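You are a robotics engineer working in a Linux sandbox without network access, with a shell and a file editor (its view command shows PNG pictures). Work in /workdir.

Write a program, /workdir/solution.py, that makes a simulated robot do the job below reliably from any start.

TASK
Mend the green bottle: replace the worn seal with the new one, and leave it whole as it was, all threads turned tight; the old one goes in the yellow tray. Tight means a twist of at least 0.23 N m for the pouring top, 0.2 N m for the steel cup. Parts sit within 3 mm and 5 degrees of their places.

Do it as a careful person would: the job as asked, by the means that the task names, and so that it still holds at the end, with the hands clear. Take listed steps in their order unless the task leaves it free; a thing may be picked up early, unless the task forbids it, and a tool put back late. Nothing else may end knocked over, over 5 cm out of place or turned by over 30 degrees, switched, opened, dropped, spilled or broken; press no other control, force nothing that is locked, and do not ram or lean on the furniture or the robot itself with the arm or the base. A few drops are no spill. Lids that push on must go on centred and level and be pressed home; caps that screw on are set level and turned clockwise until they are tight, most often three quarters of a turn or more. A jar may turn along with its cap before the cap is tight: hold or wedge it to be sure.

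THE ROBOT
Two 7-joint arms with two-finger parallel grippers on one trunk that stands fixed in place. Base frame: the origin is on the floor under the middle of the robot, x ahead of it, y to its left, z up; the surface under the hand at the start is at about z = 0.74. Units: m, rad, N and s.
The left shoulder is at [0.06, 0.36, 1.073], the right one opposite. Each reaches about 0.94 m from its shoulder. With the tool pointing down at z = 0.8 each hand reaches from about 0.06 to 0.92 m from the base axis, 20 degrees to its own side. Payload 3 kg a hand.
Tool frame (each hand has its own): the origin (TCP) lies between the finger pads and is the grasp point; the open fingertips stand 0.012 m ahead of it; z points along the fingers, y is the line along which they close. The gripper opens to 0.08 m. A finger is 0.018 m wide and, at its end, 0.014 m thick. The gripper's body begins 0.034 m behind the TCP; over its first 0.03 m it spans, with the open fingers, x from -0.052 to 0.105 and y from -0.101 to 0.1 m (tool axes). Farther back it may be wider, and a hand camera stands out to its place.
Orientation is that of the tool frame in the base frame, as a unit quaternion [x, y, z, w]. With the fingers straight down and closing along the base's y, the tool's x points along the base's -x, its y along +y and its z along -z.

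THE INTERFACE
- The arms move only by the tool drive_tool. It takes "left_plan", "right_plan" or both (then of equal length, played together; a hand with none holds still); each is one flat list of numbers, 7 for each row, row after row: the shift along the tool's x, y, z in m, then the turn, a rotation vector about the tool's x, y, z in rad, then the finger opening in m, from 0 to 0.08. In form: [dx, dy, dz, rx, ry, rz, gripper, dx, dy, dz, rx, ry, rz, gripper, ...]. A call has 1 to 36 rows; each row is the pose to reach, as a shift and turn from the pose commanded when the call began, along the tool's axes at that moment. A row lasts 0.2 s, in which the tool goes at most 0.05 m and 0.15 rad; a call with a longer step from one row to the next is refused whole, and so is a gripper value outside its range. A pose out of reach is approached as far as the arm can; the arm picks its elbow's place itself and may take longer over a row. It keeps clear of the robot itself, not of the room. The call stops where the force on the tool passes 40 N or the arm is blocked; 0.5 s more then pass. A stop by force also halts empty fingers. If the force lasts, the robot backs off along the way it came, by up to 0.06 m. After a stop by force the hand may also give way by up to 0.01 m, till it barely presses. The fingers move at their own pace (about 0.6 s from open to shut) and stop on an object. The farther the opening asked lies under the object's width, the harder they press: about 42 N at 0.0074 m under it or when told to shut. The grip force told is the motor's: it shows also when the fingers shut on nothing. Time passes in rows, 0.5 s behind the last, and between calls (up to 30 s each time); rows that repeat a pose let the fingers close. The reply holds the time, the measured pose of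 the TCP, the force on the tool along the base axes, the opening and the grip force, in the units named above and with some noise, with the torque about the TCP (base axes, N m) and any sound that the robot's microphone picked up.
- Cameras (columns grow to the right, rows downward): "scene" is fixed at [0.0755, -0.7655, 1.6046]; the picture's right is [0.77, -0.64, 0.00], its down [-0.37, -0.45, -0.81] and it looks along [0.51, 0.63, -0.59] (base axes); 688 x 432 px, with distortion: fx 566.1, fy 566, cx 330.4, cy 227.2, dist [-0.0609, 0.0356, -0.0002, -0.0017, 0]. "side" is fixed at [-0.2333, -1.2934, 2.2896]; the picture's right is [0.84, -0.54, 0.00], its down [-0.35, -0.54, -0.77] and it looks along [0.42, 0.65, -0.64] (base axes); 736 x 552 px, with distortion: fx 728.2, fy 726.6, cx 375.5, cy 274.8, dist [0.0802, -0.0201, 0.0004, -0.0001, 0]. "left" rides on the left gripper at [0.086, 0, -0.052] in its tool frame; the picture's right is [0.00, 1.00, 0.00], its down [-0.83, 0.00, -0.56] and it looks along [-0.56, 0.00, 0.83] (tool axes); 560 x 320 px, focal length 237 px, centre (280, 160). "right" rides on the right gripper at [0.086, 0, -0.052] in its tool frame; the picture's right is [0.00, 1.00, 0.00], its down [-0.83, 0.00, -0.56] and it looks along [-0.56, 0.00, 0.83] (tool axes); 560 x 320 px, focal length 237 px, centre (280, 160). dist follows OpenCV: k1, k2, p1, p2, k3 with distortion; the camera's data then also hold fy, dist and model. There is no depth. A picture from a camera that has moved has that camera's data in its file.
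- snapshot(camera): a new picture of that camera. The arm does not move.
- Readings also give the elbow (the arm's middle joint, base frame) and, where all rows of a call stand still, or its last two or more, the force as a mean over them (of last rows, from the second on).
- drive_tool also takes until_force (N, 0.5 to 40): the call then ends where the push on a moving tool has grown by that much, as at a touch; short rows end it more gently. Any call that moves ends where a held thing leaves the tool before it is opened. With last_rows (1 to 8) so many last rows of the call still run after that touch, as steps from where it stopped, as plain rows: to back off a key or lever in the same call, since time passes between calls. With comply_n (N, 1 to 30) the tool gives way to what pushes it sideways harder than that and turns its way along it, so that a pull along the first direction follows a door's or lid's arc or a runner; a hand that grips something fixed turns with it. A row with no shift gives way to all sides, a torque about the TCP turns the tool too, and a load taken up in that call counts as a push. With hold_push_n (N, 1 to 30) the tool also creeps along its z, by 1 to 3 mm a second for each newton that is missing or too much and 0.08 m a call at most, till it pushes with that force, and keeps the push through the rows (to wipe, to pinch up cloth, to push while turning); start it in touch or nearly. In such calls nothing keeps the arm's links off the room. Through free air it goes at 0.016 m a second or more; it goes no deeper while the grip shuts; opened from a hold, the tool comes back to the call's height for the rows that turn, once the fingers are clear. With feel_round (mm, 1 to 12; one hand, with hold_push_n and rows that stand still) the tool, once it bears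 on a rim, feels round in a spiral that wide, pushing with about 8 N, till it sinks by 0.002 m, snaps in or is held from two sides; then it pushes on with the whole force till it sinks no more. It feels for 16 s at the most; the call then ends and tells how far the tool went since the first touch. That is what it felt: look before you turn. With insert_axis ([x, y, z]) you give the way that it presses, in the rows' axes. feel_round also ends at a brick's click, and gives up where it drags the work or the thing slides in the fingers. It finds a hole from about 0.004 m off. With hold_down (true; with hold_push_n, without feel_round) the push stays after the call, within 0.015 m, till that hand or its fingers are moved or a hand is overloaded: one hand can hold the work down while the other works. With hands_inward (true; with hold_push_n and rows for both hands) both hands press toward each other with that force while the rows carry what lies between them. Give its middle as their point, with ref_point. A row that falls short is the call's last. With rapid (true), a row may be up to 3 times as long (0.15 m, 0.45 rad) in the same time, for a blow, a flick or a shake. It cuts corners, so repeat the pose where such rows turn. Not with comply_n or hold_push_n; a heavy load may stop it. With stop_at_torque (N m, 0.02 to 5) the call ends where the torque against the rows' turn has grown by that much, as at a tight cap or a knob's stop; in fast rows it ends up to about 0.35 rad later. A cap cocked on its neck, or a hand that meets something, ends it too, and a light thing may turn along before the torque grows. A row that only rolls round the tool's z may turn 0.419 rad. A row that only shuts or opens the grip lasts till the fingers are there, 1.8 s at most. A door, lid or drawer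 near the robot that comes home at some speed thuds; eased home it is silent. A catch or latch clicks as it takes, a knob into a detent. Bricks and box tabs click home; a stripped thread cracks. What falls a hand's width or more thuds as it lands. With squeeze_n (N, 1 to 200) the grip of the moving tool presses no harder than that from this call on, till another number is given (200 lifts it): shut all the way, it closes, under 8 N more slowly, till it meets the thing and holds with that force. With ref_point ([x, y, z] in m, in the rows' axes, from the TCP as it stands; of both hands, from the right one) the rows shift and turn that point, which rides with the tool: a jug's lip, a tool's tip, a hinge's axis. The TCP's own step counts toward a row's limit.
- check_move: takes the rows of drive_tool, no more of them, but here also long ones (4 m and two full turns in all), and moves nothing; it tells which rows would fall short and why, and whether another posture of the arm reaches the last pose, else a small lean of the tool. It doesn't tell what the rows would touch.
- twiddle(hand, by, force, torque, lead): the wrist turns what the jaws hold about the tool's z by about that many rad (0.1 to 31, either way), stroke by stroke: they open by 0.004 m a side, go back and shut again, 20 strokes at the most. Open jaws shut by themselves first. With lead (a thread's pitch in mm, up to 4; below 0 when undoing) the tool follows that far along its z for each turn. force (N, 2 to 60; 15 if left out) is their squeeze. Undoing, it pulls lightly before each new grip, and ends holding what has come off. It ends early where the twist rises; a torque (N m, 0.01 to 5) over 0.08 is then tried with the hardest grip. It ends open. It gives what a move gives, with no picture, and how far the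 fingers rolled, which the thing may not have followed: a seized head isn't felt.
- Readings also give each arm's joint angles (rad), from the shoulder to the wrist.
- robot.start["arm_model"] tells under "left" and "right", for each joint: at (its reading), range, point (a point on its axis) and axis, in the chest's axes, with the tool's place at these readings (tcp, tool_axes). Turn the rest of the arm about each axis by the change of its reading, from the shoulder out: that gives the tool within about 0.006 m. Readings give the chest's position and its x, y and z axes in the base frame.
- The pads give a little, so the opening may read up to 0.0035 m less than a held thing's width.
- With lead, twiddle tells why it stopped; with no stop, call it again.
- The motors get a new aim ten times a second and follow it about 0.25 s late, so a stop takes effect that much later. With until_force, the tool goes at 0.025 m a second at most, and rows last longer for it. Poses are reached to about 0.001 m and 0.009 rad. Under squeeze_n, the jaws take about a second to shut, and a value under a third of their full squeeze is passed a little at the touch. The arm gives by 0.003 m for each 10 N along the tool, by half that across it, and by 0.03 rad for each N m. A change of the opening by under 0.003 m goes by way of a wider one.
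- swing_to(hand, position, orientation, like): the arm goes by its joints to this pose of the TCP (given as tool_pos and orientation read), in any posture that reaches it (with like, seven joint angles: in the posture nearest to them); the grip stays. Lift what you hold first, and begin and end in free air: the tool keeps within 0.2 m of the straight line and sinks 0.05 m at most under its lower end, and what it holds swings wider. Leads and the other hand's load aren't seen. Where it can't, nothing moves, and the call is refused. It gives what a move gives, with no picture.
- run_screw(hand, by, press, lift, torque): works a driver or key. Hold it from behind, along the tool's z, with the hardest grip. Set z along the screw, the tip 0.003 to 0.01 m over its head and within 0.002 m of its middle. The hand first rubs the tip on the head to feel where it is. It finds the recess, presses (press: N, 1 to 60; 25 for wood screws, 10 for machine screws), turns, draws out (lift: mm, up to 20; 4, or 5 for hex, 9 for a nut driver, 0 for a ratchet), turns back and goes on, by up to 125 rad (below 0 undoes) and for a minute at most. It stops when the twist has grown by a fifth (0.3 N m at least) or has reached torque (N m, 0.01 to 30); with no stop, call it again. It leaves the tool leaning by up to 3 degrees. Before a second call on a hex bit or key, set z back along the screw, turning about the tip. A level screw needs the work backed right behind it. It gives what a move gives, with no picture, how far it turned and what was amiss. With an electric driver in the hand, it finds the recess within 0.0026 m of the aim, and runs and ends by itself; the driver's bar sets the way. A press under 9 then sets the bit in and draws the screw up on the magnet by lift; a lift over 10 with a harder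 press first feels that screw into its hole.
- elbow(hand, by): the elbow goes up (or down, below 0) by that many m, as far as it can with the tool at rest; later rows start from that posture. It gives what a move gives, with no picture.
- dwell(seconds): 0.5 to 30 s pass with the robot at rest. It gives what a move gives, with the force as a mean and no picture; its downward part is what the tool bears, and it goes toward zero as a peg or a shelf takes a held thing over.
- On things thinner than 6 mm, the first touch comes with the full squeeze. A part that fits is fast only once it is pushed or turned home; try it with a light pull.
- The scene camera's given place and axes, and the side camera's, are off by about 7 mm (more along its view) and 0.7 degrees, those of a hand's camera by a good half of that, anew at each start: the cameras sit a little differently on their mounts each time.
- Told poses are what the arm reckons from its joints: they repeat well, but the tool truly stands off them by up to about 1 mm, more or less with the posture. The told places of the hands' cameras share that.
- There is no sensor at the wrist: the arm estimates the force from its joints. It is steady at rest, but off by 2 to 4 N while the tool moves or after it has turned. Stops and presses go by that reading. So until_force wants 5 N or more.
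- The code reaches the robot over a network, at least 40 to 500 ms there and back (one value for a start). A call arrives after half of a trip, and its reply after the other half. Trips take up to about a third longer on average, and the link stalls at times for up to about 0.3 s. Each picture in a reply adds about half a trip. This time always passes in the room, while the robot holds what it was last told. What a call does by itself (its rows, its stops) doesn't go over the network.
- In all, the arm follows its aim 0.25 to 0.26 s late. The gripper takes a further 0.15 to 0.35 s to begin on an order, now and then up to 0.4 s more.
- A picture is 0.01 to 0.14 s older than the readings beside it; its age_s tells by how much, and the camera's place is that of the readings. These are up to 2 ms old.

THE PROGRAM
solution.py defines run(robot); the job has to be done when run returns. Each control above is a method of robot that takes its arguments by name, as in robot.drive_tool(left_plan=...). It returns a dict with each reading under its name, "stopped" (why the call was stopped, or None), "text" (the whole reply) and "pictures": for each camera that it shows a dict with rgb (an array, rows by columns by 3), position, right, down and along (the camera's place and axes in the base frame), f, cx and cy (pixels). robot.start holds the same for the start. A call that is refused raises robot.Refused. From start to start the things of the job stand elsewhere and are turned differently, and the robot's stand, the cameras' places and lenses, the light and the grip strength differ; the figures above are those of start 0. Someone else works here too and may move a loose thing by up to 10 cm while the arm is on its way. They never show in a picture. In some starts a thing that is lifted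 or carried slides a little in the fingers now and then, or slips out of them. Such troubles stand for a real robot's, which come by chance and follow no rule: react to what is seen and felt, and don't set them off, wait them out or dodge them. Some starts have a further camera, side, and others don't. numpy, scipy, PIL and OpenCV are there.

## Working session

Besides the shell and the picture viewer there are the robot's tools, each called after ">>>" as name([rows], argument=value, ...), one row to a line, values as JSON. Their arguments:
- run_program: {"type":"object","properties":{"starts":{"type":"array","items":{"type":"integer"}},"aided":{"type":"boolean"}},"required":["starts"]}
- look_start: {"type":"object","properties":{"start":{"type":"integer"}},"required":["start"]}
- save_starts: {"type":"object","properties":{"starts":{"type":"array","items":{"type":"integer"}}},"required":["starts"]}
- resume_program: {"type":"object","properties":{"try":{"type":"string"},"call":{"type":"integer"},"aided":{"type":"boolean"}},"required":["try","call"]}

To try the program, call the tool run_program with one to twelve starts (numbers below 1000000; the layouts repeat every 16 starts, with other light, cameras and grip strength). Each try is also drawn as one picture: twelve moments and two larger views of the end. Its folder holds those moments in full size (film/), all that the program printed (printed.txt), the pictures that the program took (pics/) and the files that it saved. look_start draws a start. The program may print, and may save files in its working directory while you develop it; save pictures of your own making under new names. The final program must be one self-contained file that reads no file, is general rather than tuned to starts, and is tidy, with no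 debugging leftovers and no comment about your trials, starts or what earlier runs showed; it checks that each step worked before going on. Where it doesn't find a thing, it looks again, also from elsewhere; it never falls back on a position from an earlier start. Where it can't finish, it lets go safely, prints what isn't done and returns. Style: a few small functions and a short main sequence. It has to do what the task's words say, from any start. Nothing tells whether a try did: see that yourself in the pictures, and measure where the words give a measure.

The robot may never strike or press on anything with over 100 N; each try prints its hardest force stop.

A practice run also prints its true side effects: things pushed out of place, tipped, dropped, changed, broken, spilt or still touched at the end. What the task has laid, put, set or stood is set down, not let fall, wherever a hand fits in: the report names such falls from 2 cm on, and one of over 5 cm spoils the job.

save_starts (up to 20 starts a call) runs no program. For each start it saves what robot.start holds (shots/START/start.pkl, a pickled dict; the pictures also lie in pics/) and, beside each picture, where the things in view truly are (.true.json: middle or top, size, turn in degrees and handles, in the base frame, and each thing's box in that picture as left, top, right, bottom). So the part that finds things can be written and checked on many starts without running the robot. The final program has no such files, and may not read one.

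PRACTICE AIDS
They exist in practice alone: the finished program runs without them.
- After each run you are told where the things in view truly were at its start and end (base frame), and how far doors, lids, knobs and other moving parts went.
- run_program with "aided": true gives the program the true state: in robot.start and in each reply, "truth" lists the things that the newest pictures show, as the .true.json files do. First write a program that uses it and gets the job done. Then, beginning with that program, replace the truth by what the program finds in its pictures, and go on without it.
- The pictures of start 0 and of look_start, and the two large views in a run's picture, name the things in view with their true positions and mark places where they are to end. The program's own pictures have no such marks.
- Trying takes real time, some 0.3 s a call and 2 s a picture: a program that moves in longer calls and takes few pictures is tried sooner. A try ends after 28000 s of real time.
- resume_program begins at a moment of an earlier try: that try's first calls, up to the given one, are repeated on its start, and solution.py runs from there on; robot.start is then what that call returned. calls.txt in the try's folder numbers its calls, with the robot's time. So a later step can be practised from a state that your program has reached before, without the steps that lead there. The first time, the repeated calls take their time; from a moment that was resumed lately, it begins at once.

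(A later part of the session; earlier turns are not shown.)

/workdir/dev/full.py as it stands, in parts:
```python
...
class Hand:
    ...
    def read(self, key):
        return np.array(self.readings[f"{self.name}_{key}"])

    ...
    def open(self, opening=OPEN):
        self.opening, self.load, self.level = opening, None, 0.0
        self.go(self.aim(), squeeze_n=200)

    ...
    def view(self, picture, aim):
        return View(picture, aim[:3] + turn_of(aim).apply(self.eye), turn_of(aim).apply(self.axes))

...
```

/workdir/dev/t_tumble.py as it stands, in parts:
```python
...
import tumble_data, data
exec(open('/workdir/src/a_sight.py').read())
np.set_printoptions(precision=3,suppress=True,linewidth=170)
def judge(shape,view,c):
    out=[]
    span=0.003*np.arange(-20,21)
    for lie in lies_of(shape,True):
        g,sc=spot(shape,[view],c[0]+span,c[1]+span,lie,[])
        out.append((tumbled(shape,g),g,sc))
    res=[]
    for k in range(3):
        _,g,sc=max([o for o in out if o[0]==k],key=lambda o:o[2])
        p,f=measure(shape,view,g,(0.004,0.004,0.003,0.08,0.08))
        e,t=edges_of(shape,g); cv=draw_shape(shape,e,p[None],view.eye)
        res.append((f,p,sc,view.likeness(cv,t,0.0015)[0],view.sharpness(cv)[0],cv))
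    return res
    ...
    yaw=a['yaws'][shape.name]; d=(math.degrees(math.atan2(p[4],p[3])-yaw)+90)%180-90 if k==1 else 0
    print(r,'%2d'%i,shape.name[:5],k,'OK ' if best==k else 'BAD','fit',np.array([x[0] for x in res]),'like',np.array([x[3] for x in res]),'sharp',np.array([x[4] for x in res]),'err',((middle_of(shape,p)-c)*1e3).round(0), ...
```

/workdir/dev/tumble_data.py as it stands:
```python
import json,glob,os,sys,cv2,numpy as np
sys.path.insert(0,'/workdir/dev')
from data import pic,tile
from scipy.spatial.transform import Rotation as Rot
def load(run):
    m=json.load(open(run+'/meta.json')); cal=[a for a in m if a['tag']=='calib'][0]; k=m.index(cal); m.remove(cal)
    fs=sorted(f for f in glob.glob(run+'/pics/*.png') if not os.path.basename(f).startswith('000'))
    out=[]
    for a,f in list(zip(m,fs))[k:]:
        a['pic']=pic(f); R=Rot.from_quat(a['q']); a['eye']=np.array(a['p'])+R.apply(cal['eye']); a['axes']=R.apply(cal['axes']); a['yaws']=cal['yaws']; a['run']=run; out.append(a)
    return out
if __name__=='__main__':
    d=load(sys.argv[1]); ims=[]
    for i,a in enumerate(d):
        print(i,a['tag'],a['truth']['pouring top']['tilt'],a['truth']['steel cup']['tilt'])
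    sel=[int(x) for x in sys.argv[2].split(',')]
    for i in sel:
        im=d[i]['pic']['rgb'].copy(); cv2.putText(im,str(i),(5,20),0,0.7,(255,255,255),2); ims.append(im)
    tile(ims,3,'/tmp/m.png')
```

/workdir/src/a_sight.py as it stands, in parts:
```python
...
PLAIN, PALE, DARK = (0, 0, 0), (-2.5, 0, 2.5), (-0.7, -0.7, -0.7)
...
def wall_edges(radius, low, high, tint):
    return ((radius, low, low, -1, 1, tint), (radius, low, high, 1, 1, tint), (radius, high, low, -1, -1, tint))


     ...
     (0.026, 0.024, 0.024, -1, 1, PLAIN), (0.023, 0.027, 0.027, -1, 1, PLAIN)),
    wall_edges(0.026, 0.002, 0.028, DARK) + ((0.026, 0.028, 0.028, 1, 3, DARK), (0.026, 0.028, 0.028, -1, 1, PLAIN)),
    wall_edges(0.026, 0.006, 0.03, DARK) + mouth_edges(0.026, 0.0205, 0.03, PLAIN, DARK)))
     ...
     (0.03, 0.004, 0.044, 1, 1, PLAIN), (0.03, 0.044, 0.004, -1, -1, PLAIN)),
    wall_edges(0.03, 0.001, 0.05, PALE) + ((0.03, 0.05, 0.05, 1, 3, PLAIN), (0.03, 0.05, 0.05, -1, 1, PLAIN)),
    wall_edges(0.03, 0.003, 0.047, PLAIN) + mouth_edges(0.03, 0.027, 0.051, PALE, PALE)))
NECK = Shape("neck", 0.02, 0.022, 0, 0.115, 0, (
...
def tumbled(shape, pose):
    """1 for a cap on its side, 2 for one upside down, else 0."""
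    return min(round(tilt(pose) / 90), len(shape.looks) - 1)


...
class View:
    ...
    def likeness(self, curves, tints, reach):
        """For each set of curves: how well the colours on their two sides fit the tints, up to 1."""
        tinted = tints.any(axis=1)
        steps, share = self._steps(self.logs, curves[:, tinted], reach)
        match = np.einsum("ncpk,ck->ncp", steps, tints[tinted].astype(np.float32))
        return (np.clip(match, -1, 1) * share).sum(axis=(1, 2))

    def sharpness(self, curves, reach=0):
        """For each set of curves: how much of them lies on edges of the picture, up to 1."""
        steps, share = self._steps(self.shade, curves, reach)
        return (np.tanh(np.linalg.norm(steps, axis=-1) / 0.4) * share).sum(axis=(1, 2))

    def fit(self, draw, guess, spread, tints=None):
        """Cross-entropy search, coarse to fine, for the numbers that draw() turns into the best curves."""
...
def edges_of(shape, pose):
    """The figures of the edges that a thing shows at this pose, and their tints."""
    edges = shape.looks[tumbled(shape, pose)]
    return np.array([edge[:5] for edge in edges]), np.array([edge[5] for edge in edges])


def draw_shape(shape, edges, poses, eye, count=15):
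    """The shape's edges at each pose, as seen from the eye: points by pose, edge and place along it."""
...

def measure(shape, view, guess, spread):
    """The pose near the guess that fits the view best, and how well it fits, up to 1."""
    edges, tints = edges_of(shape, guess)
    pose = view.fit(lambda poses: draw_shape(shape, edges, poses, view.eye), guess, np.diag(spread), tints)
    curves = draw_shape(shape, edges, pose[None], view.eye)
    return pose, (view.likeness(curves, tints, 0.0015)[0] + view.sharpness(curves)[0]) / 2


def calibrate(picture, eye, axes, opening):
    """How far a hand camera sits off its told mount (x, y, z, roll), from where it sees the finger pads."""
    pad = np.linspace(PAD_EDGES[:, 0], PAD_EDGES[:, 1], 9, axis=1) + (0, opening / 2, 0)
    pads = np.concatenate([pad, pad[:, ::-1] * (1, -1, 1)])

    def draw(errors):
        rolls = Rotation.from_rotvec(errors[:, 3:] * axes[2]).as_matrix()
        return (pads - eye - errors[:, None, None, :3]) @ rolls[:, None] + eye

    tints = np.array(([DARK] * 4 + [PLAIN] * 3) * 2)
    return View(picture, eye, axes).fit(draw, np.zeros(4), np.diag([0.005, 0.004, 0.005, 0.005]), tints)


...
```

View /tmp/m.png

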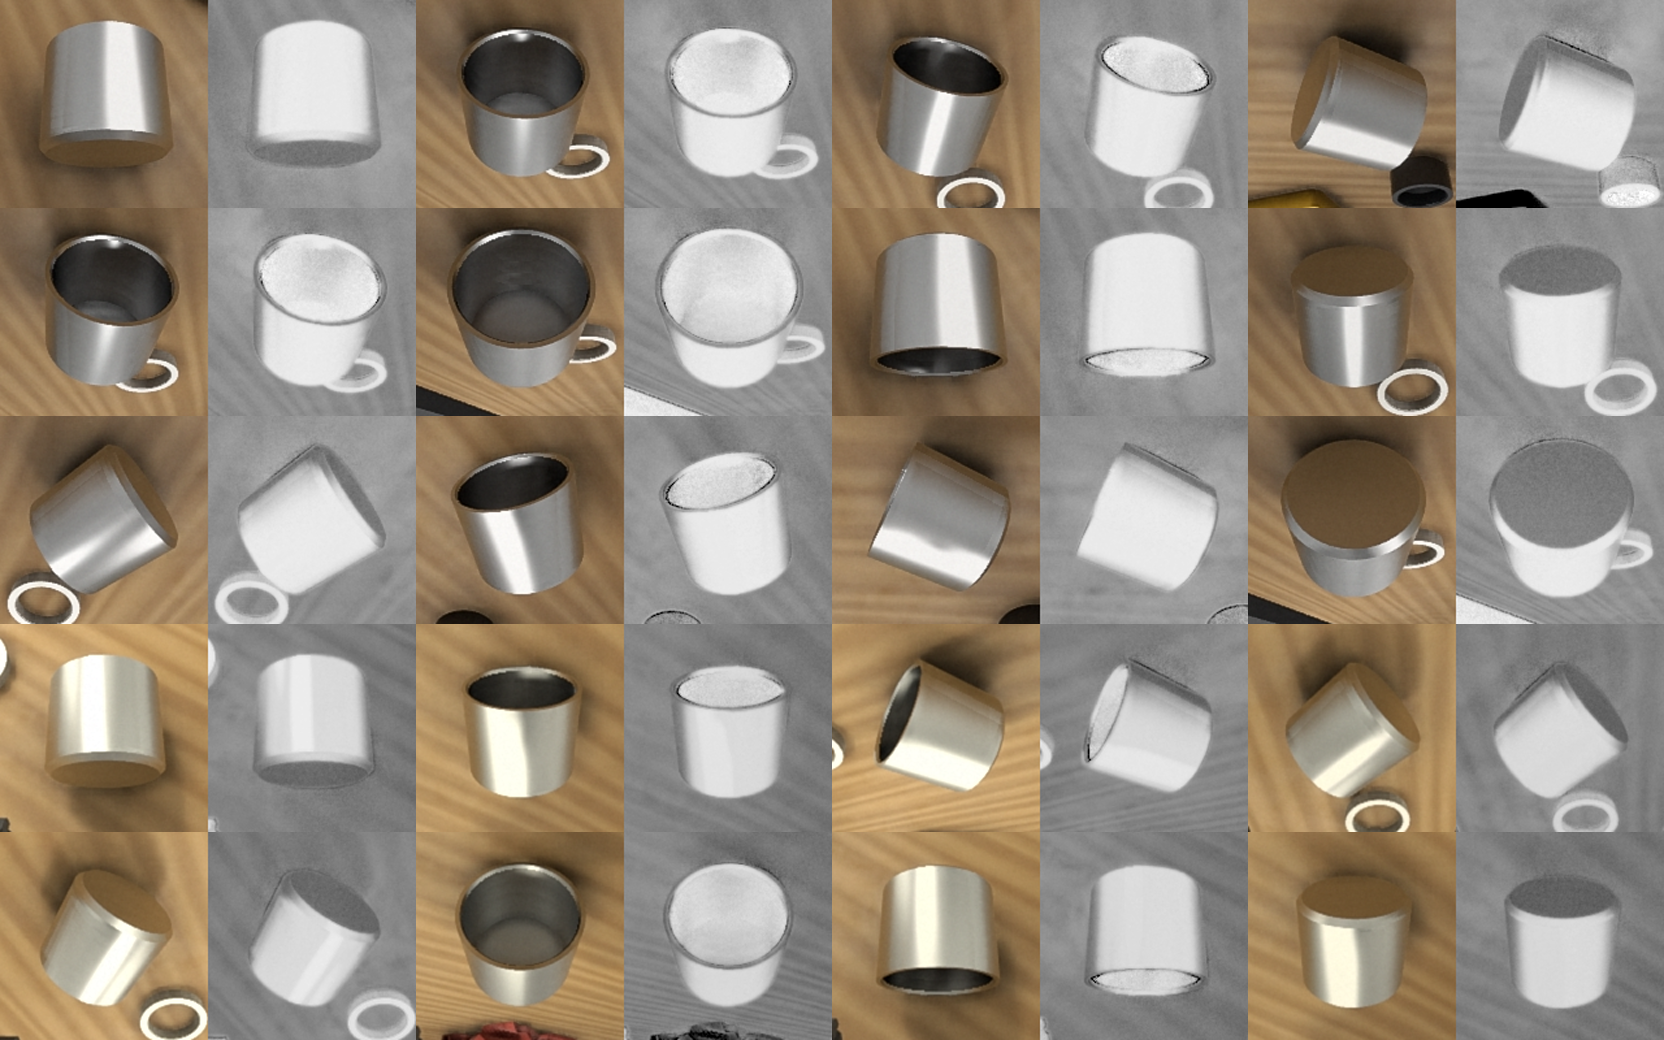

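```bash
cd /workdir && python - <<'E'
s=open('src/a_sight.py').read()
s=s.replace('''    wall_edges(0.03, 0.001, 0.05, PALE) + ((0.03, 0.05, 0.05, 1, 3, PLAIN), (0.03, 0.05, 0.05, -1, 1, PLAIN)),
''','''    ((0.03, 0.001, 0.001, -0.75, 0.75, PALE), (0.0275, 0.008, 0.043, 1, 1, PALE), (0.0275, 0.043, 0.008, -1, -1, PALE),
     (0.027, 0.051, 0.051, 1.4, 2.6, PALE), (0.029, 0.05, 0.05, 0.75, -0.75, PALE)),
''')
s=s.replace("wall_edges(0.026, 0.002, 0.028, DARK) + ((0.026, 0.028, 0.028, 1, 3, DARK), (0.026, 0.028, 0.028, -1, 1, PLAIN))","wall_edges(0.026, 0.003, 0.027, DARK) + ((0.0255, 0.028, 0.028, 1, 3, DARK), (0.026, 0.027, 0.027, -1, 1, PLAIN))")
open('src/a_sight.py','w').write(s)
s=open('dev/t_tumble.py').read()
s=s.replace('''        _,g,sc=max([o for o in out if o[0]==k],key=lambda o:o[2])
        p,f=measure(shape,view,g,(0.004,0.004,0.003,0.08,0.08))
''','''        (p,f),g,sc=max([(measure(shape,view,g,(0.004,0.004,0.003,0.08,0.08)),g,sc) for kk,g,sc in out if kk==k],key=lambda o:o[0][1])
''')
open('dev/t_tumble.py','w').write(s)
E
OMP_NUM_THREADS=1 python dev/t_tumble.py | sort -k3,4 -s | cut -c1-190
```

```text
101  0 pouri 0 OK  fit [0.914 0.659 0.819] like [0.975 0.719 0.947] sharp [0.852 0.6   0.69 ] err [ 1.  1. -1.] tilt 0 dir 0 2.5s
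101 36 pouri 0 OK  fit [0.778 0.599 0.67 ] like [0.801 0.679 0.837] sharp [0.755 0.519 0.504] err [ 0. -0.  2.] tilt 1 dir 0 2.2s
101 43 pouri 0 OK  fit [0.818 0.669 0.714] like [0.858 0.756 0.864] sharp [0.777 0.581 0.564] err [ 0.  0. -0.] tilt 1 dir 0 2.3s
101 44 pouri 0 OK  fit [0.824 0.674 0.729] like [0.884 0.81  0.89 ] sharp [0.764 0.539 0.568] err [0. 0. 0.] tilt 1 dir 0 2.3s
101 45 pouri 0 OK  fit [0.92  0.672 0.83 ] like [0.995 0.786 0.986] sharp [0.845 0.557 0.673] err [-0.  0. -1.] tilt 0 dir 0 2.3s
101 46 pouri 0 OK  fit [0.797 0.636 0.717] like [0.797 0.698 0.859] sharp [0.797 0.574 0.575] err [ 0.  0. -1.] tilt 1 dir 0 2.5s
101 51 pouri 0 OK  fit [0.915 0.695 0.826] like [0.988 0.784 0.964] sharp [0.843 0.606 0.688] err [ 0.  1. -1.] tilt 0 dir 0 2.5s
104  0 pouri 0 OK  fit [0.914 0.684 0.821] like [0.957 0.786 0.938] sharp [0.872 0.583 0.704] err [-1. -1. -1.] tilt 1 dir 0 2.3s
107  0 pouri 0 OK  fit [0.898 0.649 0.805] like [0.956 0.711 0.933] sharp [0.839 0.588 0.677] err [ 0.  1. -1.] tilt 1 dir 0 2.4s
107 53 pouri 0 OK  fit [0.696 0.592 0.597] like [0.69  0.667 0.719] sharp [0.701 0.518 0.474] err [-1. -0.  1.] tilt 1 dir 0 2.4s
101 19 pouri 1 OK  fit [0.327 0.913 0.517] like [0.158 0.974 0.599] sharp [0.497 0.853 0.436] err [ 1.  2. -1.] tilt 91 dir -2 2.1s
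101 26 pouri 1 OK  fit [0.546 0.876 0.589] like [0.632 0.967 0.72 ] sharp [0.46  0.785 0.458] err [ 2.  3. -2.] tilt 91 dir -3 2.2s
101 27 pouri 1 OK  fit [0.424 0.973 0.627] like [0.386 0.992 0.85 ] sharp [0.462 0.953 0.403] err [ 1.  2. -2.] tilt 90 dir -3 2.2s
101 28 pouri 1 OK  fit [0.496 0.882 0.566] like [0.53  0.971 0.736] sharp [0.463 0.793 0.396] err [ 2.  3. -2.] tilt 91 dir -3 2.1s
101 29 pouri 1 OK  fit [0.377 0.755 0.495] like [0.364 0.81  0.573] sharp [0.391 0.701 0.418] err [ 2.  2. -1.] tilt 91 dir -3 2.2s
101 34 pouri 1 OK  fit [0.519 0.758 0.652] like [0.596 0.731 0.826] sharp [0.442 0.785 0.479] err [ 3.  4. -2.] tilt 90 dir -3 2.2s
101 53 pouri 1 OK  fit [0.447 0.863 0.576] like [0.481 0.906 0.712] sharp [0.414 0.82  0.44 ] err [-2. -2. -1.] tilt 89 dir 0 2.4s
104  2 pouri 1 OK  fit [0.327 0.829 0.549] like [0.288 0.91  0.694] sharp [0.366 0.749 0.405] err [-0.  3. -1.] tilt 91 dir -1 2.2s
104  9 pouri 1 OK  fit [0.516 0.935 0.595] like [0.529 0.968 0.742] sharp [0.502 0.902 0.447] err [-1.  2. -2.] tilt 91 dir -0 2.3s
104 10 pouri 1 OK  fit [0.459 0.843 0.565] like [0.465 0.865 0.67 ] sharp [0.454 0.822 0.46 ] err [-0.  2. -1.] tilt 91 dir -1 2.3s
104 11 pouri 1 OK  fit [0.389 0.807 0.511] like [0.428 0.869 0.588] sharp [0.351 0.746 0.434] err [-0.  2. -1.] tilt 92 dir -2 1.9s
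104 12 pouri 1 OK  fit [0.467 0.945 0.603] like [0.511 0.983 0.714] sharp [0.424 0.908 0.492] err [-2.  1. -2.] tilt 91 dir 0 2.1s
104 17 pouri 1 OK  fit [0.542 0.955 0.719] like [0.64  0.968 0.905] sharp [0.444 0.941 0.533] err [-2. -0. -2.] tilt 91 dir -1 2.5s
107  2 pouri 1 OK  fit [0.444 0.809 0.564] like [0.479 0.864 0.694] sharp [0.408 0.755 0.435] err [-3. -3. -2.] tilt 90 dir -4 2.5s
107  9 pouri 1 OK  fit [0.519 0.92  0.617] like [0.547 0.972 0.76 ] sharp [0.491 0.867 0.474] err [-2. -2. -2.] tilt 89 dir -3 2.3s
107 10 pouri 1 OK  fit [0.526 0.869 0.577] like [0.561 0.931 0.713] sharp [0.49  0.807 0.441] err [-1. -2. -2.] tilt 89 dir -3 2.3s
107 11 pouri 1 OK  fit [0.258 0.727 0.427] like [0.216 0.777 0.489] sharp [0.301 0.677 0.366] err [-8.  2.  8.] tilt 88 dir -3 2.3s
107 12 pouri 1 OK  fit [0.56  0.888 0.614] like [0.655 0.976 0.75 ] sharp [0.465 0.8   0.477] err [-3. -4. -2.] tilt 89 dir -3 2.3s
107 17 pouri 1 OK  fit [0.541 0.892 0.679] like [0.64  0.902 0.838] sharp [0.441 0.881 0.519] err [-1. -2. -2.] tilt 90 dir -4 2.4s
107 36 pouri 1 OK  fit [0.351 0.888 0.554] like [0.348 0.952 0.672] sharp [0.354 0.824 0.436] err [ 1.  1. -2.] tilt 91 dir 0 2.4s
107 43 pouri 1 OK  fit [0.524 0.842 0.65 ] like [0.586 0.9   0.781] sharp [0.461 0.784 0.519] err [ 2.  4. -2.] tilt 90 dir 1 2.2s
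107 44 pouri 1 OK  fit [0.402 0.717 0.566] like [0.377 0.72  0.636] sharp [0.426 0.714 0.496] err [ 1.  2. -1.] tilt 90 dir 0 2.1s
107 45 pouri 1 OK  fit [0.29  0.685 0.401] like [0.297 0.738 0.422] sharp [0.283 0.632 0.379] err [ 1.  2. -2.] tilt 92 dir -0 2.2s
107 46 pouri 1 OK  fit [0.495 0.881 0.564] like [0.497 0.943 0.672] sharp [0.493 0.82  0.457] err [ 1.  2. -2.] tilt 91 dir 1 2.0s
107 51 pouri 1 OK  fit [0.514 0.822 0.588] like [0.612 0.858 0.721] sharp [0.417 0.787 0.455] err [ 3.  5. -2.] tilt 90 dir -1 2.5s
101  2 pouri 2 OK  fit [0.503 0.533 0.625] like [0.538 0.627 0.673] sharp [0.467 0.438 0.577] err [ -3.  -5. -12.] tilt 190 dir 0 2.3s
101  9 pouri 2 OK  fit [0.615 0.775 0.819] like [0.599 0.883 0.863] sharp [0.631 0.667 0.775] err [ 0.  0. -1.] tilt 179 dir 0 2.2s
101 10 pouri 2 BAD fit [0.546 0.689 0.681] like [0.517 0.803 0.685] sharp [0.576 0.576 0.677] err [-0.  0. -1.] tilt 182 dir 0 2.2s
101 11 pouri 2 BAD fit [0.522 0.644 0.605] like [0.457 0.736 0.544] sharp [0.587 0.552 0.667] err [-0. -0. -0.] tilt 180 dir 0 2.1s
101 12 pouri 2 BAD fit [0.53  0.647 0.643] like [0.506 0.777 0.608] sharp [0.553 0.518 0.677] err [-0.  0. -0.] tilt 180 dir 0 1.6s
101 17 pouri 2 OK  fit [0.622 0.757 0.842] like [0.597 0.911 0.866] sharp [0.647 0.602 0.817] err [ 1.  1. -1.] tilt 179 dir 0 2.2s
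104 19 pouri 2 BAD fit [0.423 0.588 0.573] like [0.378 0.654 0.55 ] sharp [0.468 0.522 0.597] err [ 0. -0. -1.] tilt 178 dir 0 2.5s
107 19 pouri 2 OK  fit [0.412 0.565 0.578] like [0.302 0.651 0.641] sharp [0.522 0.48  0.515] err [ -3.   1. -11.] tilt 204 dir 0 2.4s
107 26 pouri 2 OK  fit [0.613 0.787 0.815] like [0.606 0.885 0.833] sharp [0.62  0.69  0.798] err [ 0.  0. -1.] tilt 179 dir 0 2.4s
107 27 pouri 2 OK  fit [0.621 0.72  0.725] like [0.597 0.852 0.689] sharp [0.645 0.588 0.761] err [ 1.  0. -1.] tilt 178 dir 0 2.5s
107 28 pouri 2 OK  fit [0.63  0.785 0.862] like [0.634 0.888 0.924] sharp [0.625 0.682 0.8  ] err [ 1. -0. -2.] tilt 179 dir 0 2.5s
107 29 pouri 2 BAD fit [0.502 0.659 0.609] like [0.51  0.765 0.611] sharp [0.494 0.553 0.607] err [ 0.  0. -0.] tilt 181 dir 0 2.5s
107 34 pouri 2 BAD fit [0.621 0.839 0.751] like [0.677 0.937 0.749] sharp [0.565 0.742 0.752] err [ 1.  1. -1.] tilt 178 dir 0 2.4s
101  3 steel 0 OK  fit [0.768 0.255 0.63 ] like [0.94  0.25  0.846] sharp [0.596 0.26  0.414] err [ 0. -0.  0.] tilt 1 dir 0 2.4s
101 56 steel 0 OK  fit [0.805 0.444 0.705] like [0.951 0.422 0.905] sharp [0.659 0.467 0.505] err [0. 0. 1.] tilt 1 dir 0 2.3s
104  3 steel 0 OK  fit [0.772 0.269 0.681] like [0.979 0.178 0.934] sharp [0.565 0.36  0.427] err [-1.  0.  1.] tilt 0 dir 0 2.2s
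107  3 steel 0 OK  fit [0.761 0.293 0.685] like [0.974 0.218 0.945] sharp [0.548 0.367 0.425] err [ 0. -0.  1.] tilt 0 dir 0 2.4s
107 56 steel 0 OK  fit [0.772 0.443 0.686] like [0.915 0.461 0.886] sharp [0.629 0.425 0.486] err [-1. -0. -0.] tilt 1 dir 0 2.2s
101  5 steel 1 OK  fit [0.465 0.51  0.373] like [0.457 0.545 0.47 ] sharp [0.474 0.475 0.276] err [ 4.  7. -7.] tilt 84 dir -0 2.1s
101 13 steel 1 OK  fit [0.346 0.593 0.426] like [0.229 0.569 0.46 ] sharp [0.463 0.616 0.391] err [ 1.  1. -1.] tilt 89 dir -1 1.7s
101 14 steel 1 OK  fit [0.417 0.617 0.421] like [0.405 0.589 0.454] sharp [0.429 0.645 0.388] err [ 1.  0. -2.] tilt 90 dir 0 2.1s
101 15 steel 1 OK  fit [0.375 0.5   0.255] like [0.446 0.536 0.197] sharp [0.303 0.463 0.312] err [ 9.  4. -3.] tilt 78 dir 9 2.1s
101 16 steel 1 OK  fit [0.322 0.529 0.32 ] like [0.2   0.46  0.137] sharp [0.444 0.598 0.503] err [ 1.  1. -1.] tilt 89 dir -2 2.1s
101 20 steel 1 OK  fit [0.261 0.687 0.306] like [0.204 0.732 0.293] sharp [0.317 0.641 0.319] err [1. 3. 0.] tilt 88 dir -0 2.0s
101 39 steel 1 OK  fit [0.474 0.636 0.42 ] like [0.306 0.605 0.493] sharp [0.643 0.667 0.348] err [ 2.  2. -4.] tilt 87 dir -0 2.2s
101 47 steel 1 OK  fit [0.371 0.466 0.329] like [0.413 0.508 0.369] sharp [0.329 0.425 0.289] err [-11. -25. -10.] tilt 90 dir -88 2.3s
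101 48 steel 1 OK  fit [0.422 0.547 0.409] like [0.48  0.583 0.53 ] sharp [0.364 0.511 0.289] err [-0. -4.  1.] tilt 99 dir -8 2.2s
101 49 steel 1 OK  fit [0.451 0.602 0.378] like [0.453 0.539 0.353] sharp [0.448 0.666 0.403] err [ 2. -0. -2.] tilt 89 dir -3 2.3s
101 50 steel 1 OK  fit [0.391 0.639 0.374] like [0.402 0.722 0.356] sharp [0.379 0.556 0.392] err [ 1. -1.  1.] tilt 87 dir 4 2.3s
101 54 steel 1 OK  fit [0.41  0.487 0.392] like [0.45  0.412 0.456] sharp [0.369 0.562 0.327] err [-1.  0. -2.] tilt 93 dir 1 2.4s
104  5 steel 1 OK  fit [0.425 0.572 0.381] like [0.538 0.7   0.435] sharp [0.311 0.445 0.326] err [-11.  -4.  -5.] tilt 109 dir -3 2.2s
104 13 steel 1 OK  fit [0.367 0.53  0.382] like [0.104 0.488 0.422] sharp [0.631 0.572 0.343] err [ 0.  2. -5.] tilt 89 dir 4 2.1s
104 14 steel 1 OK  fit [0.367 0.471 0.319] like [0.369 0.396 0.346] sharp [0.365 0.546 0.292] err [-0.  0.  1.] tilt 93 dir -2 2.2s
104 15 steel 1 OK  fit [0.398 0.463 0.332] like [0.457 0.462 0.348] sharp [0.34  0.465 0.316] err [2. 5. 7.] tilt 90 dir -1 2.3s
104 16 steel 1 OK  fit [0.375 0.641 0.348] like [0.435 0.683 0.38 ] sharp [0.315 0.599 0.316] err [-0. -4. -1.] tilt 91 dir -1 2.4s
104 20 steel 1 OK  fit [0.445 0.655 0.461] like [0.549 0.705 0.578] sharp [0.342 0.606 0.344] err [-2. -2. -0.] tilt 91 dir -1 2.2s
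107  5 steel 1 OK  fit [0.432 0.556 0.392] like [0.554 0.678 0.452] sharp [0.31  0.434 0.332] err [-10.  -3.  -5.] tilt 108 dir -1 2.2s
107 13 steel 1 OK  fit [0.491 0.543 0.371] like [0.315 0.439 0.328] sharp [0.667 0.647 0.414] err [ 1. -2. -1.] tilt 89 dir -1 2.2s
107 14 steel 1 OK  fit [0.385 0.574 0.384] like [0.351 0.443 0.362] sharp [0.419 0.705 0.406] err [ 6. -4. -4.] tilt 87 dir 2 2.2s
107 15 steel 1 OK  fit [0.413 0.576 0.383] like [0.535 0.681 0.497] sharp [0.291 0.47  0.269] err [-5. -6. -3.] tilt 106 dir -5 2.3s
107 16 steel 1 OK  fit [0.421 0.492 0.332] like [0.544 0.483 0.363] sharp [0.298 0.501 0.301] err [-14. -16. -15.] tilt 114 dir -11 2.3s
107 20 steel 1 OK  fit [0.412 0.663 0.434] like [0.516 0.694 0.467] sharp [0.309 0.631 0.4  ] err [-1. -1.  0.] tilt 91 dir -1 2.2s
107 39 steel 1 OK  fit [0.449 0.547 0.454] like [0.277 0.438 0.419] sharp [0.621 0.656 0.488] err [ 1. -2. -2.] tilt 91 dir 0 2.0s
107 47 steel 1 OK  fit [0.434 0.471 0.365] like [0.546 0.495 0.424] sharp [0.323 0.447 0.305] err [18. 15. -8.] tilt 88 dir -88 2.1s
107 48 steel 1 OK  fit [0.414 0.451 0.38 ] like [0.5   0.407 0.458] sharp [0.329 0.495 0.302] err [ 23.  16. -13.] tilt 101 dir -89 2.2s
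107 49 steel 1 OK  fit [0.437 0.649 0.358] like [0.434 0.654 0.367] sharp [0.44  0.643 0.35 ] err [ 0. -0. -3.] tilt 90 dir -1 2.3s
107 50 steel 1 OK  fit [0.396 0.481 0.365] like [0.454 0.513 0.439] sharp [0.339 0.448 0.291] err [18. 15. -8.] tilt 86 dir -88 2.3s
107 54 steel 1 OK  fit [0.302 0.545 0.275] like [0.304 0.498 0.256] sharp [0.301 0.593 0.294] err [ 0.  0. -1.] tilt 86 dir -0 2.3s
101 22 steel 2 OK  fit [0.74  0.469 0.876] like [0.711 0.43  0.994] sharp [0.769 0.508 0.758] err [0. 0. 2.] tilt 180 dir 0 2.1s
101 30 steel 2 OK  fit [0.731 0.48  0.866] like [0.871 0.286 1.   ] sharp [0.591 0.674 0.733] err [0. 1. 1.] tilt 180 dir 0 2.1s
101 31 steel 2 OK  fit [0.753 0.467 0.844] like [0.898 0.26  0.924] sharp [0.608 0.674 0.763] err [-0.  0. -0.] tilt 181 dir 0 2.0s
101 32 steel 2 OK  fit [0.737 0.482 0.828] like [0.905 0.41  1.   ] sharp [0.569 0.554 0.656] err [1. 1. 1.] tilt 181 dir 0 2.1s
101 33 steel 2 OK  fit [0.776 0.493 0.881] like [0.913 0.346 0.983] sharp [0.64  0.641 0.779] err [-0.  0.  1.] tilt 179 dir 0 2.1s
101 37 steel 2 OK  fit [0.797 0.298 0.853] like [0.992 0.093 0.957] sharp [0.603 0.503 0.748] err [-0.  0. -0.] tilt 181 dir 0 2.2s
107 22 steel 2 OK  fit [0.732 0.471 0.866] like [0.822 0.391 1.   ] sharp [0.642 0.551 0.732] err [-0.  1.  1.] tilt 181 dir 0 2.2s
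107 31 steel 2 OK  fit [0.756 0.544 0.885] like [0.858 0.444 0.999] sharp [0.653 0.645 0.771] err [-0.  0.  1.] tilt 179 dir 0 2.3s
107 32 steel 2 OK  fit [0.714 0.468 0.793] like [0.93  0.416 1.   ] sharp [0.498 0.52  0.586] err [ 0. -1.  1.] tilt 179 dir 0 2.2s
107 33 steel 2 OK  fit [0.743 0.468 0.87 ] like [0.873 0.358 0.999] sharp [0.614 0.579 0.742] err [1. 1. 1.] tilt 179 dir 0 2.3s
107 37 steel 2 OK  fit [0.799 0.381 0.867] like [0.995 0.239 0.999] sharp [0.603 0.524 0.736] err [ 0. -0.  1.] tilt 179 dir 0 2.1s
```

```bash
cd /workdir && python - <<'E'
s=open('src/a_sight.py').read()
old=s[s.index('def measure'):s.index('def calibrate')]
new='''def measure(shape, view, guess, rise=0.003, lean=0.08):
    """The pose near the guess that fits the view best, and how well it fits, up to 1."""
    edges, tints = edges_of(shape, guess)
    spread = np.diag([0.004, 0.004, rise, lean, lean])
    if tumbled(shape, guess):       # such a cap can only turn about the vertical
        spread[2:, 2:] = (0.001, 0, 0), (0, 0, 0), (0, -0.12 * guess[4], 0.12 * guess[3])
    pose = view.fit(lambda poses: draw_shape(shape, edges, poses, view.eye), guess, spread, tints)
    curves = draw_shape(shape, edges, pose[None], view.eye)
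    return pose, (view.likeness(curves, tints, 0.0015)[0] + view.sharpness(curves)[0]) / 2


'''
s=s.replace(old,new)
open('src/a_sight.py','w').write(s)
s=open('dev/t_tumble.py').read()
s=s.replace("measure(shape,view,g,(0.004,0.004,0.003,0.08,0.08))","measure(shape,view,g)")
s=s.replace("'like',np.array([x[3] for x in res]),'sharp',np.array([x[4] for x in res]),","'margin %.2f'%(res[k][0]-max(x[0] for j,x in enumerate(res) if j!=k)),")
open('dev/t_tumble.py','w').write(s)
E
OMP_NUM_THREADS=1 python dev/t_tumble.py | sort -k3,4 -s | cut -c1-190 | grep -v "pouri [01] OK.*margin 0.[1-9]"
```

```text
101 44 pouri 0 OK  fit [0.824 0.64  0.729] margin 0.09 err [0. 0. 0.] tilt 1 dir 0 2.4s
101 45 pouri 0 OK  fit [0.92  0.602 0.829] margin 0.09 err [-0.  0. -1.] tilt 0 dir 0 2.7s
101 46 pouri 0 OK  fit [0.797 0.626 0.711] margin 0.09 err [ 0.  0. -1.] tilt 1 dir 0 2.4s
104  0 pouri 0 OK  fit [0.914 0.573 0.821] margin 0.09 err [-1. -1. -1.] tilt 1 dir 0 3.4s
101  2 pouri 2 OK  fit [0.503 0.405 0.53 ] margin 0.03 err [-4. -5. -2.] tilt 180 dir 0 2.3s
101  9 pouri 2 OK  fit [0.615 0.681 0.82 ] margin 0.14 err [ 0.  0. -1.] tilt 180 dir 0 2.3s
101 10 pouri 2 OK  fit [0.546 0.509 0.681] margin 0.13 err [-0.  0. -1.] tilt 182 dir 0 2.4s
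101 11 pouri 2 OK  fit [0.522 0.599 0.603] margin 0.00 err [-0. -0. -0.] tilt 180 dir 0 2.4s
101 12 pouri 2 OK  fit [0.53  0.561 0.644] margin 0.08 err [-1.  0. -0.] tilt 180 dir 0 2.4s
101 17 pouri 2 OK  fit [0.622 0.74  0.841] margin 0.10 err [ 1.  1. -1.] tilt 180 dir 0 2.4s
104 19 pouri 2 OK  fit [0.423 0.531 0.58 ] margin 0.05 err [-0. -1. -0.] tilt 181 dir 0 2.3s
107 19 pouri 2 BAD fit [0.412 0.513 0.499] margin -0.01 err [-2.  4. -3.] tilt 190 dir 0 2.3s
107 26 pouri 2 OK  fit [0.613 0.722 0.817] margin 0.10 err [ 0.  0. -1.] tilt 180 dir 0 2.3s
107 27 pouri 2 OK  fit [0.621 0.695 0.729] margin 0.03 err [ 0.  0. -1.] tilt 180 dir 0 2.3s
107 28 pouri 2 OK  fit [0.63  0.712 0.861] margin 0.15 err [ 1. -0. -2.] tilt 180 dir 0 2.3s
107 29 pouri 2 OK  fit [0.502 0.588 0.609] margin 0.02 err [ 0.  0. -0.] tilt 181 dir 0 2.3s
107 34 pouri 2 OK  fit [0.621 0.641 0.76 ] margin 0.12 err [ 0.  0. -1.] tilt 180 dir 0 2.6s
101  3 steel 0 OK  fit [0.768 0.242 0.635] margin 0.13 err [ 0. -0.  0.] tilt 1 dir 0 2.3s
101 56 steel 0 OK  fit [0.805 0.436 0.705] margin 0.10 err [0. 0. 1.] tilt 1 dir 0 2.6s
104  3 steel 0 OK  fit [0.772 0.259 0.604] margin 0.17 err [-1.  0.  1.] tilt 0 dir 0 2.2s
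107  3 steel 0 OK  fit [0.761 0.263 0.609] margin 0.15 err [ 0. -0.  1.] tilt 0 dir 0 2.3s
107 56 steel 0 OK  fit [0.772 0.413 0.696] margin 0.08 err [-1. -0. -0.] tilt 1 dir 0 2.1s
101  5 steel 1 OK  fit [0.465 0.478 0.354] margin 0.01 err [ 6. 17. -4.] tilt 98 dir -86 2.2s
101 13 steel 1 OK  fit [0.346 0.535 0.329] margin 0.19 err [ 2. -0. -0.] tilt 90 dir 1 2.3s
101 14 steel 1 OK  fit [0.417 0.632 0.362] margin 0.21 err [ 1.  0. -2.] tilt 90 dir 1 2.3s
101 15 steel 1 OK  fit [0.375 0.388 0.304] margin 0.01 err [-5.  0.  2.] tilt 90 dir 3 2.1s
101 16 steel 1 OK  fit [0.322 0.521 0.348] margin 0.17 err [ 2. -1. -1.] tilt 90 dir 2 2.1s
101 20 steel 1 OK  fit [0.261 0.607 0.323] margin 0.28 err [ 1.  2. -0.] tilt 90 dir -2 2.2s
101 39 steel 1 OK  fit [0.474 0.676 0.407] margin 0.20 err [ 1.  0. -3.] tilt 90 dir -0 2.1s
101 47 steel 1 OK  fit [0.371 0.481 0.335] margin 0.11 err [ -9. -24.  -8.] tilt 90 dir -87 2.3s
101 48 steel 1 OK  fit [0.422 0.544 0.356] margin 0.12 err [-0. -5.  1.] tilt 99 dir -8 2.3s
101 49 steel 1 OK  fit [0.451 0.665 0.343] margin 0.21 err [ 1. -0. -2.] tilt 90 dir -0 2.3s
101 50 steel 1 OK  fit [0.391 0.598 0.333] margin 0.21 err [ 1. -1. -3.] tilt 90 dir 2 2.6s
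101 54 steel 1 OK  fit [0.41  0.484 0.404] margin 0.07 err [ 8. 14.  4.] tilt 90 dir 1 2.5s
104  5 steel 1 OK  fit [0.425 0.572 0.331] margin 0.15 err [-11.  -4.  -5.] tilt 109 dir -3 2.2s
104 13 steel 1 OK  fit [0.367 0.628 0.358] margin 0.26 err [-1. -0. -3.] tilt 90 dir -1 2.2s
104 14 steel 1 OK  fit [0.367 0.443 0.337] margin 0.08 err [3. 7. 5.] tilt 91 dir -0 2.3s
104 15 steel 1 OK  fit [0.398 0.46  0.303] margin 0.06 err [1. 5. 5.] tilt 91 dir -0 2.2s
104 16 steel 1 OK  fit [0.375 0.636 0.32 ] margin 0.26 err [-0. -4. -1.] tilt 90 dir -1 2.3s
104 20 steel 1 OK  fit [0.445 0.647 0.333] margin 0.20 err [-1. -2. -0.] tilt 91 dir -0 2.3s
107  5 steel 1 OK  fit [0.432 0.526 0.369] margin 0.09 err [-10.  -2.  -4.] tilt 108 dir 2 2.4s
107 13 steel 1 OK  fit [0.491 0.58  0.338] margin 0.09 err [ 0. -2. -1.] tilt 90 dir -0 2.3s
107 14 steel 1 OK  fit [0.385 0.593 0.352] margin 0.21 err [ 4. -4. -3.] tilt 90 dir 1 2.2s
107 15 steel 1 OK  fit [0.413 0.461 0.327] margin 0.05 err [-3. -4. -2.] tilt 101 dir -4 2.2s
107 16 steel 1 OK  fit [0.421 0.48  0.381] margin 0.06 err [-16. -10.  -8.] tilt 101 dir 86 2.2s
107 20 steel 1 OK  fit [0.412 0.643 0.393] margin 0.23 err [-1. -1.  0.] tilt 90 dir -0 2.3s
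107 39 steel 1 OK  fit [0.449 0.647 0.421] margin 0.20 err [-1. -1. -3.] tilt 90 dir -0 2.5s
107 47 steel 1 OK  fit [0.434 0.474 0.346] margin 0.04 err [17. 11. -4.] tilt 90 dir 89 2.1s
107 48 steel 1 OK  fit [0.414 0.47  0.346] margin 0.06 err [20. 12. -7.] tilt 90 dir -88 2.2s
107 49 steel 1 OK  fit [0.437 0.641 0.299] margin 0.20 err [ 0. -0. -3.] tilt 90 dir -1 2.1s
107 50 steel 1 OK  fit [0.396 0.492 0.345] margin 0.10 err [18. 12. -6.] tilt 90 dir 88 2.1s
107 54 steel 1 OK  fit [0.302 0.44  0.288] margin 0.14 err [-9. -3.  3.] tilt 90 dir -3 2.1s
101 22 steel 2 OK  fit [0.74  0.43  0.875] margin 0.14 err [0. 0. 2.] tilt 180 dir 0 2.2s
101 30 steel 2 OK  fit [0.731 0.48  0.867] margin 0.14 err [0. 1. 1.] tilt 180 dir 0 2.3s
101 31 steel 2 OK  fit [0.753 0.395 0.844] margin 0.09 err [-0.  0. -0.] tilt 181 dir 0 2.3s
101 32 steel 2 OK  fit [0.737 0.474 0.828] margin 0.09 err [1. 1. 2.] tilt 181 dir 0 2.3s
101 33 steel 2 OK  fit [0.776 0.487 0.874] margin 0.10 err [-1.  0.  1.] tilt 180 dir 0 2.2s
101 37 steel 2 OK  fit [0.797 0.285 0.853] margin 0.06 err [-0.  0. -0.] tilt 181 dir 0 2.2s
107 22 steel 2 OK  fit [0.732 0.435 0.865] margin 0.13 err [-0.  0.  1.] tilt 182 dir 0 2.3s
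107 31 steel 2 OK  fit [0.756 0.481 0.882] margin 0.13 err [-0.  0.  1.] tilt 180 dir 0 2.2s
107 32 steel 2 OK  fit [0.714 0.467 0.793] margin 0.08 err [ 0. -1.  1.] tilt 180 dir 0 2.3s
107 33 steel 2 OK  fit [0.743 0.459 0.863] margin 0.12 err [1. 1. 1.] tilt 180 dir 0 2.5s
107 37 steel 2 OK  fit [0.799 0.352 0.81 ] margin 0.01 err [ 1.  1. -1.] tilt 181 dir 0 2.3s
```

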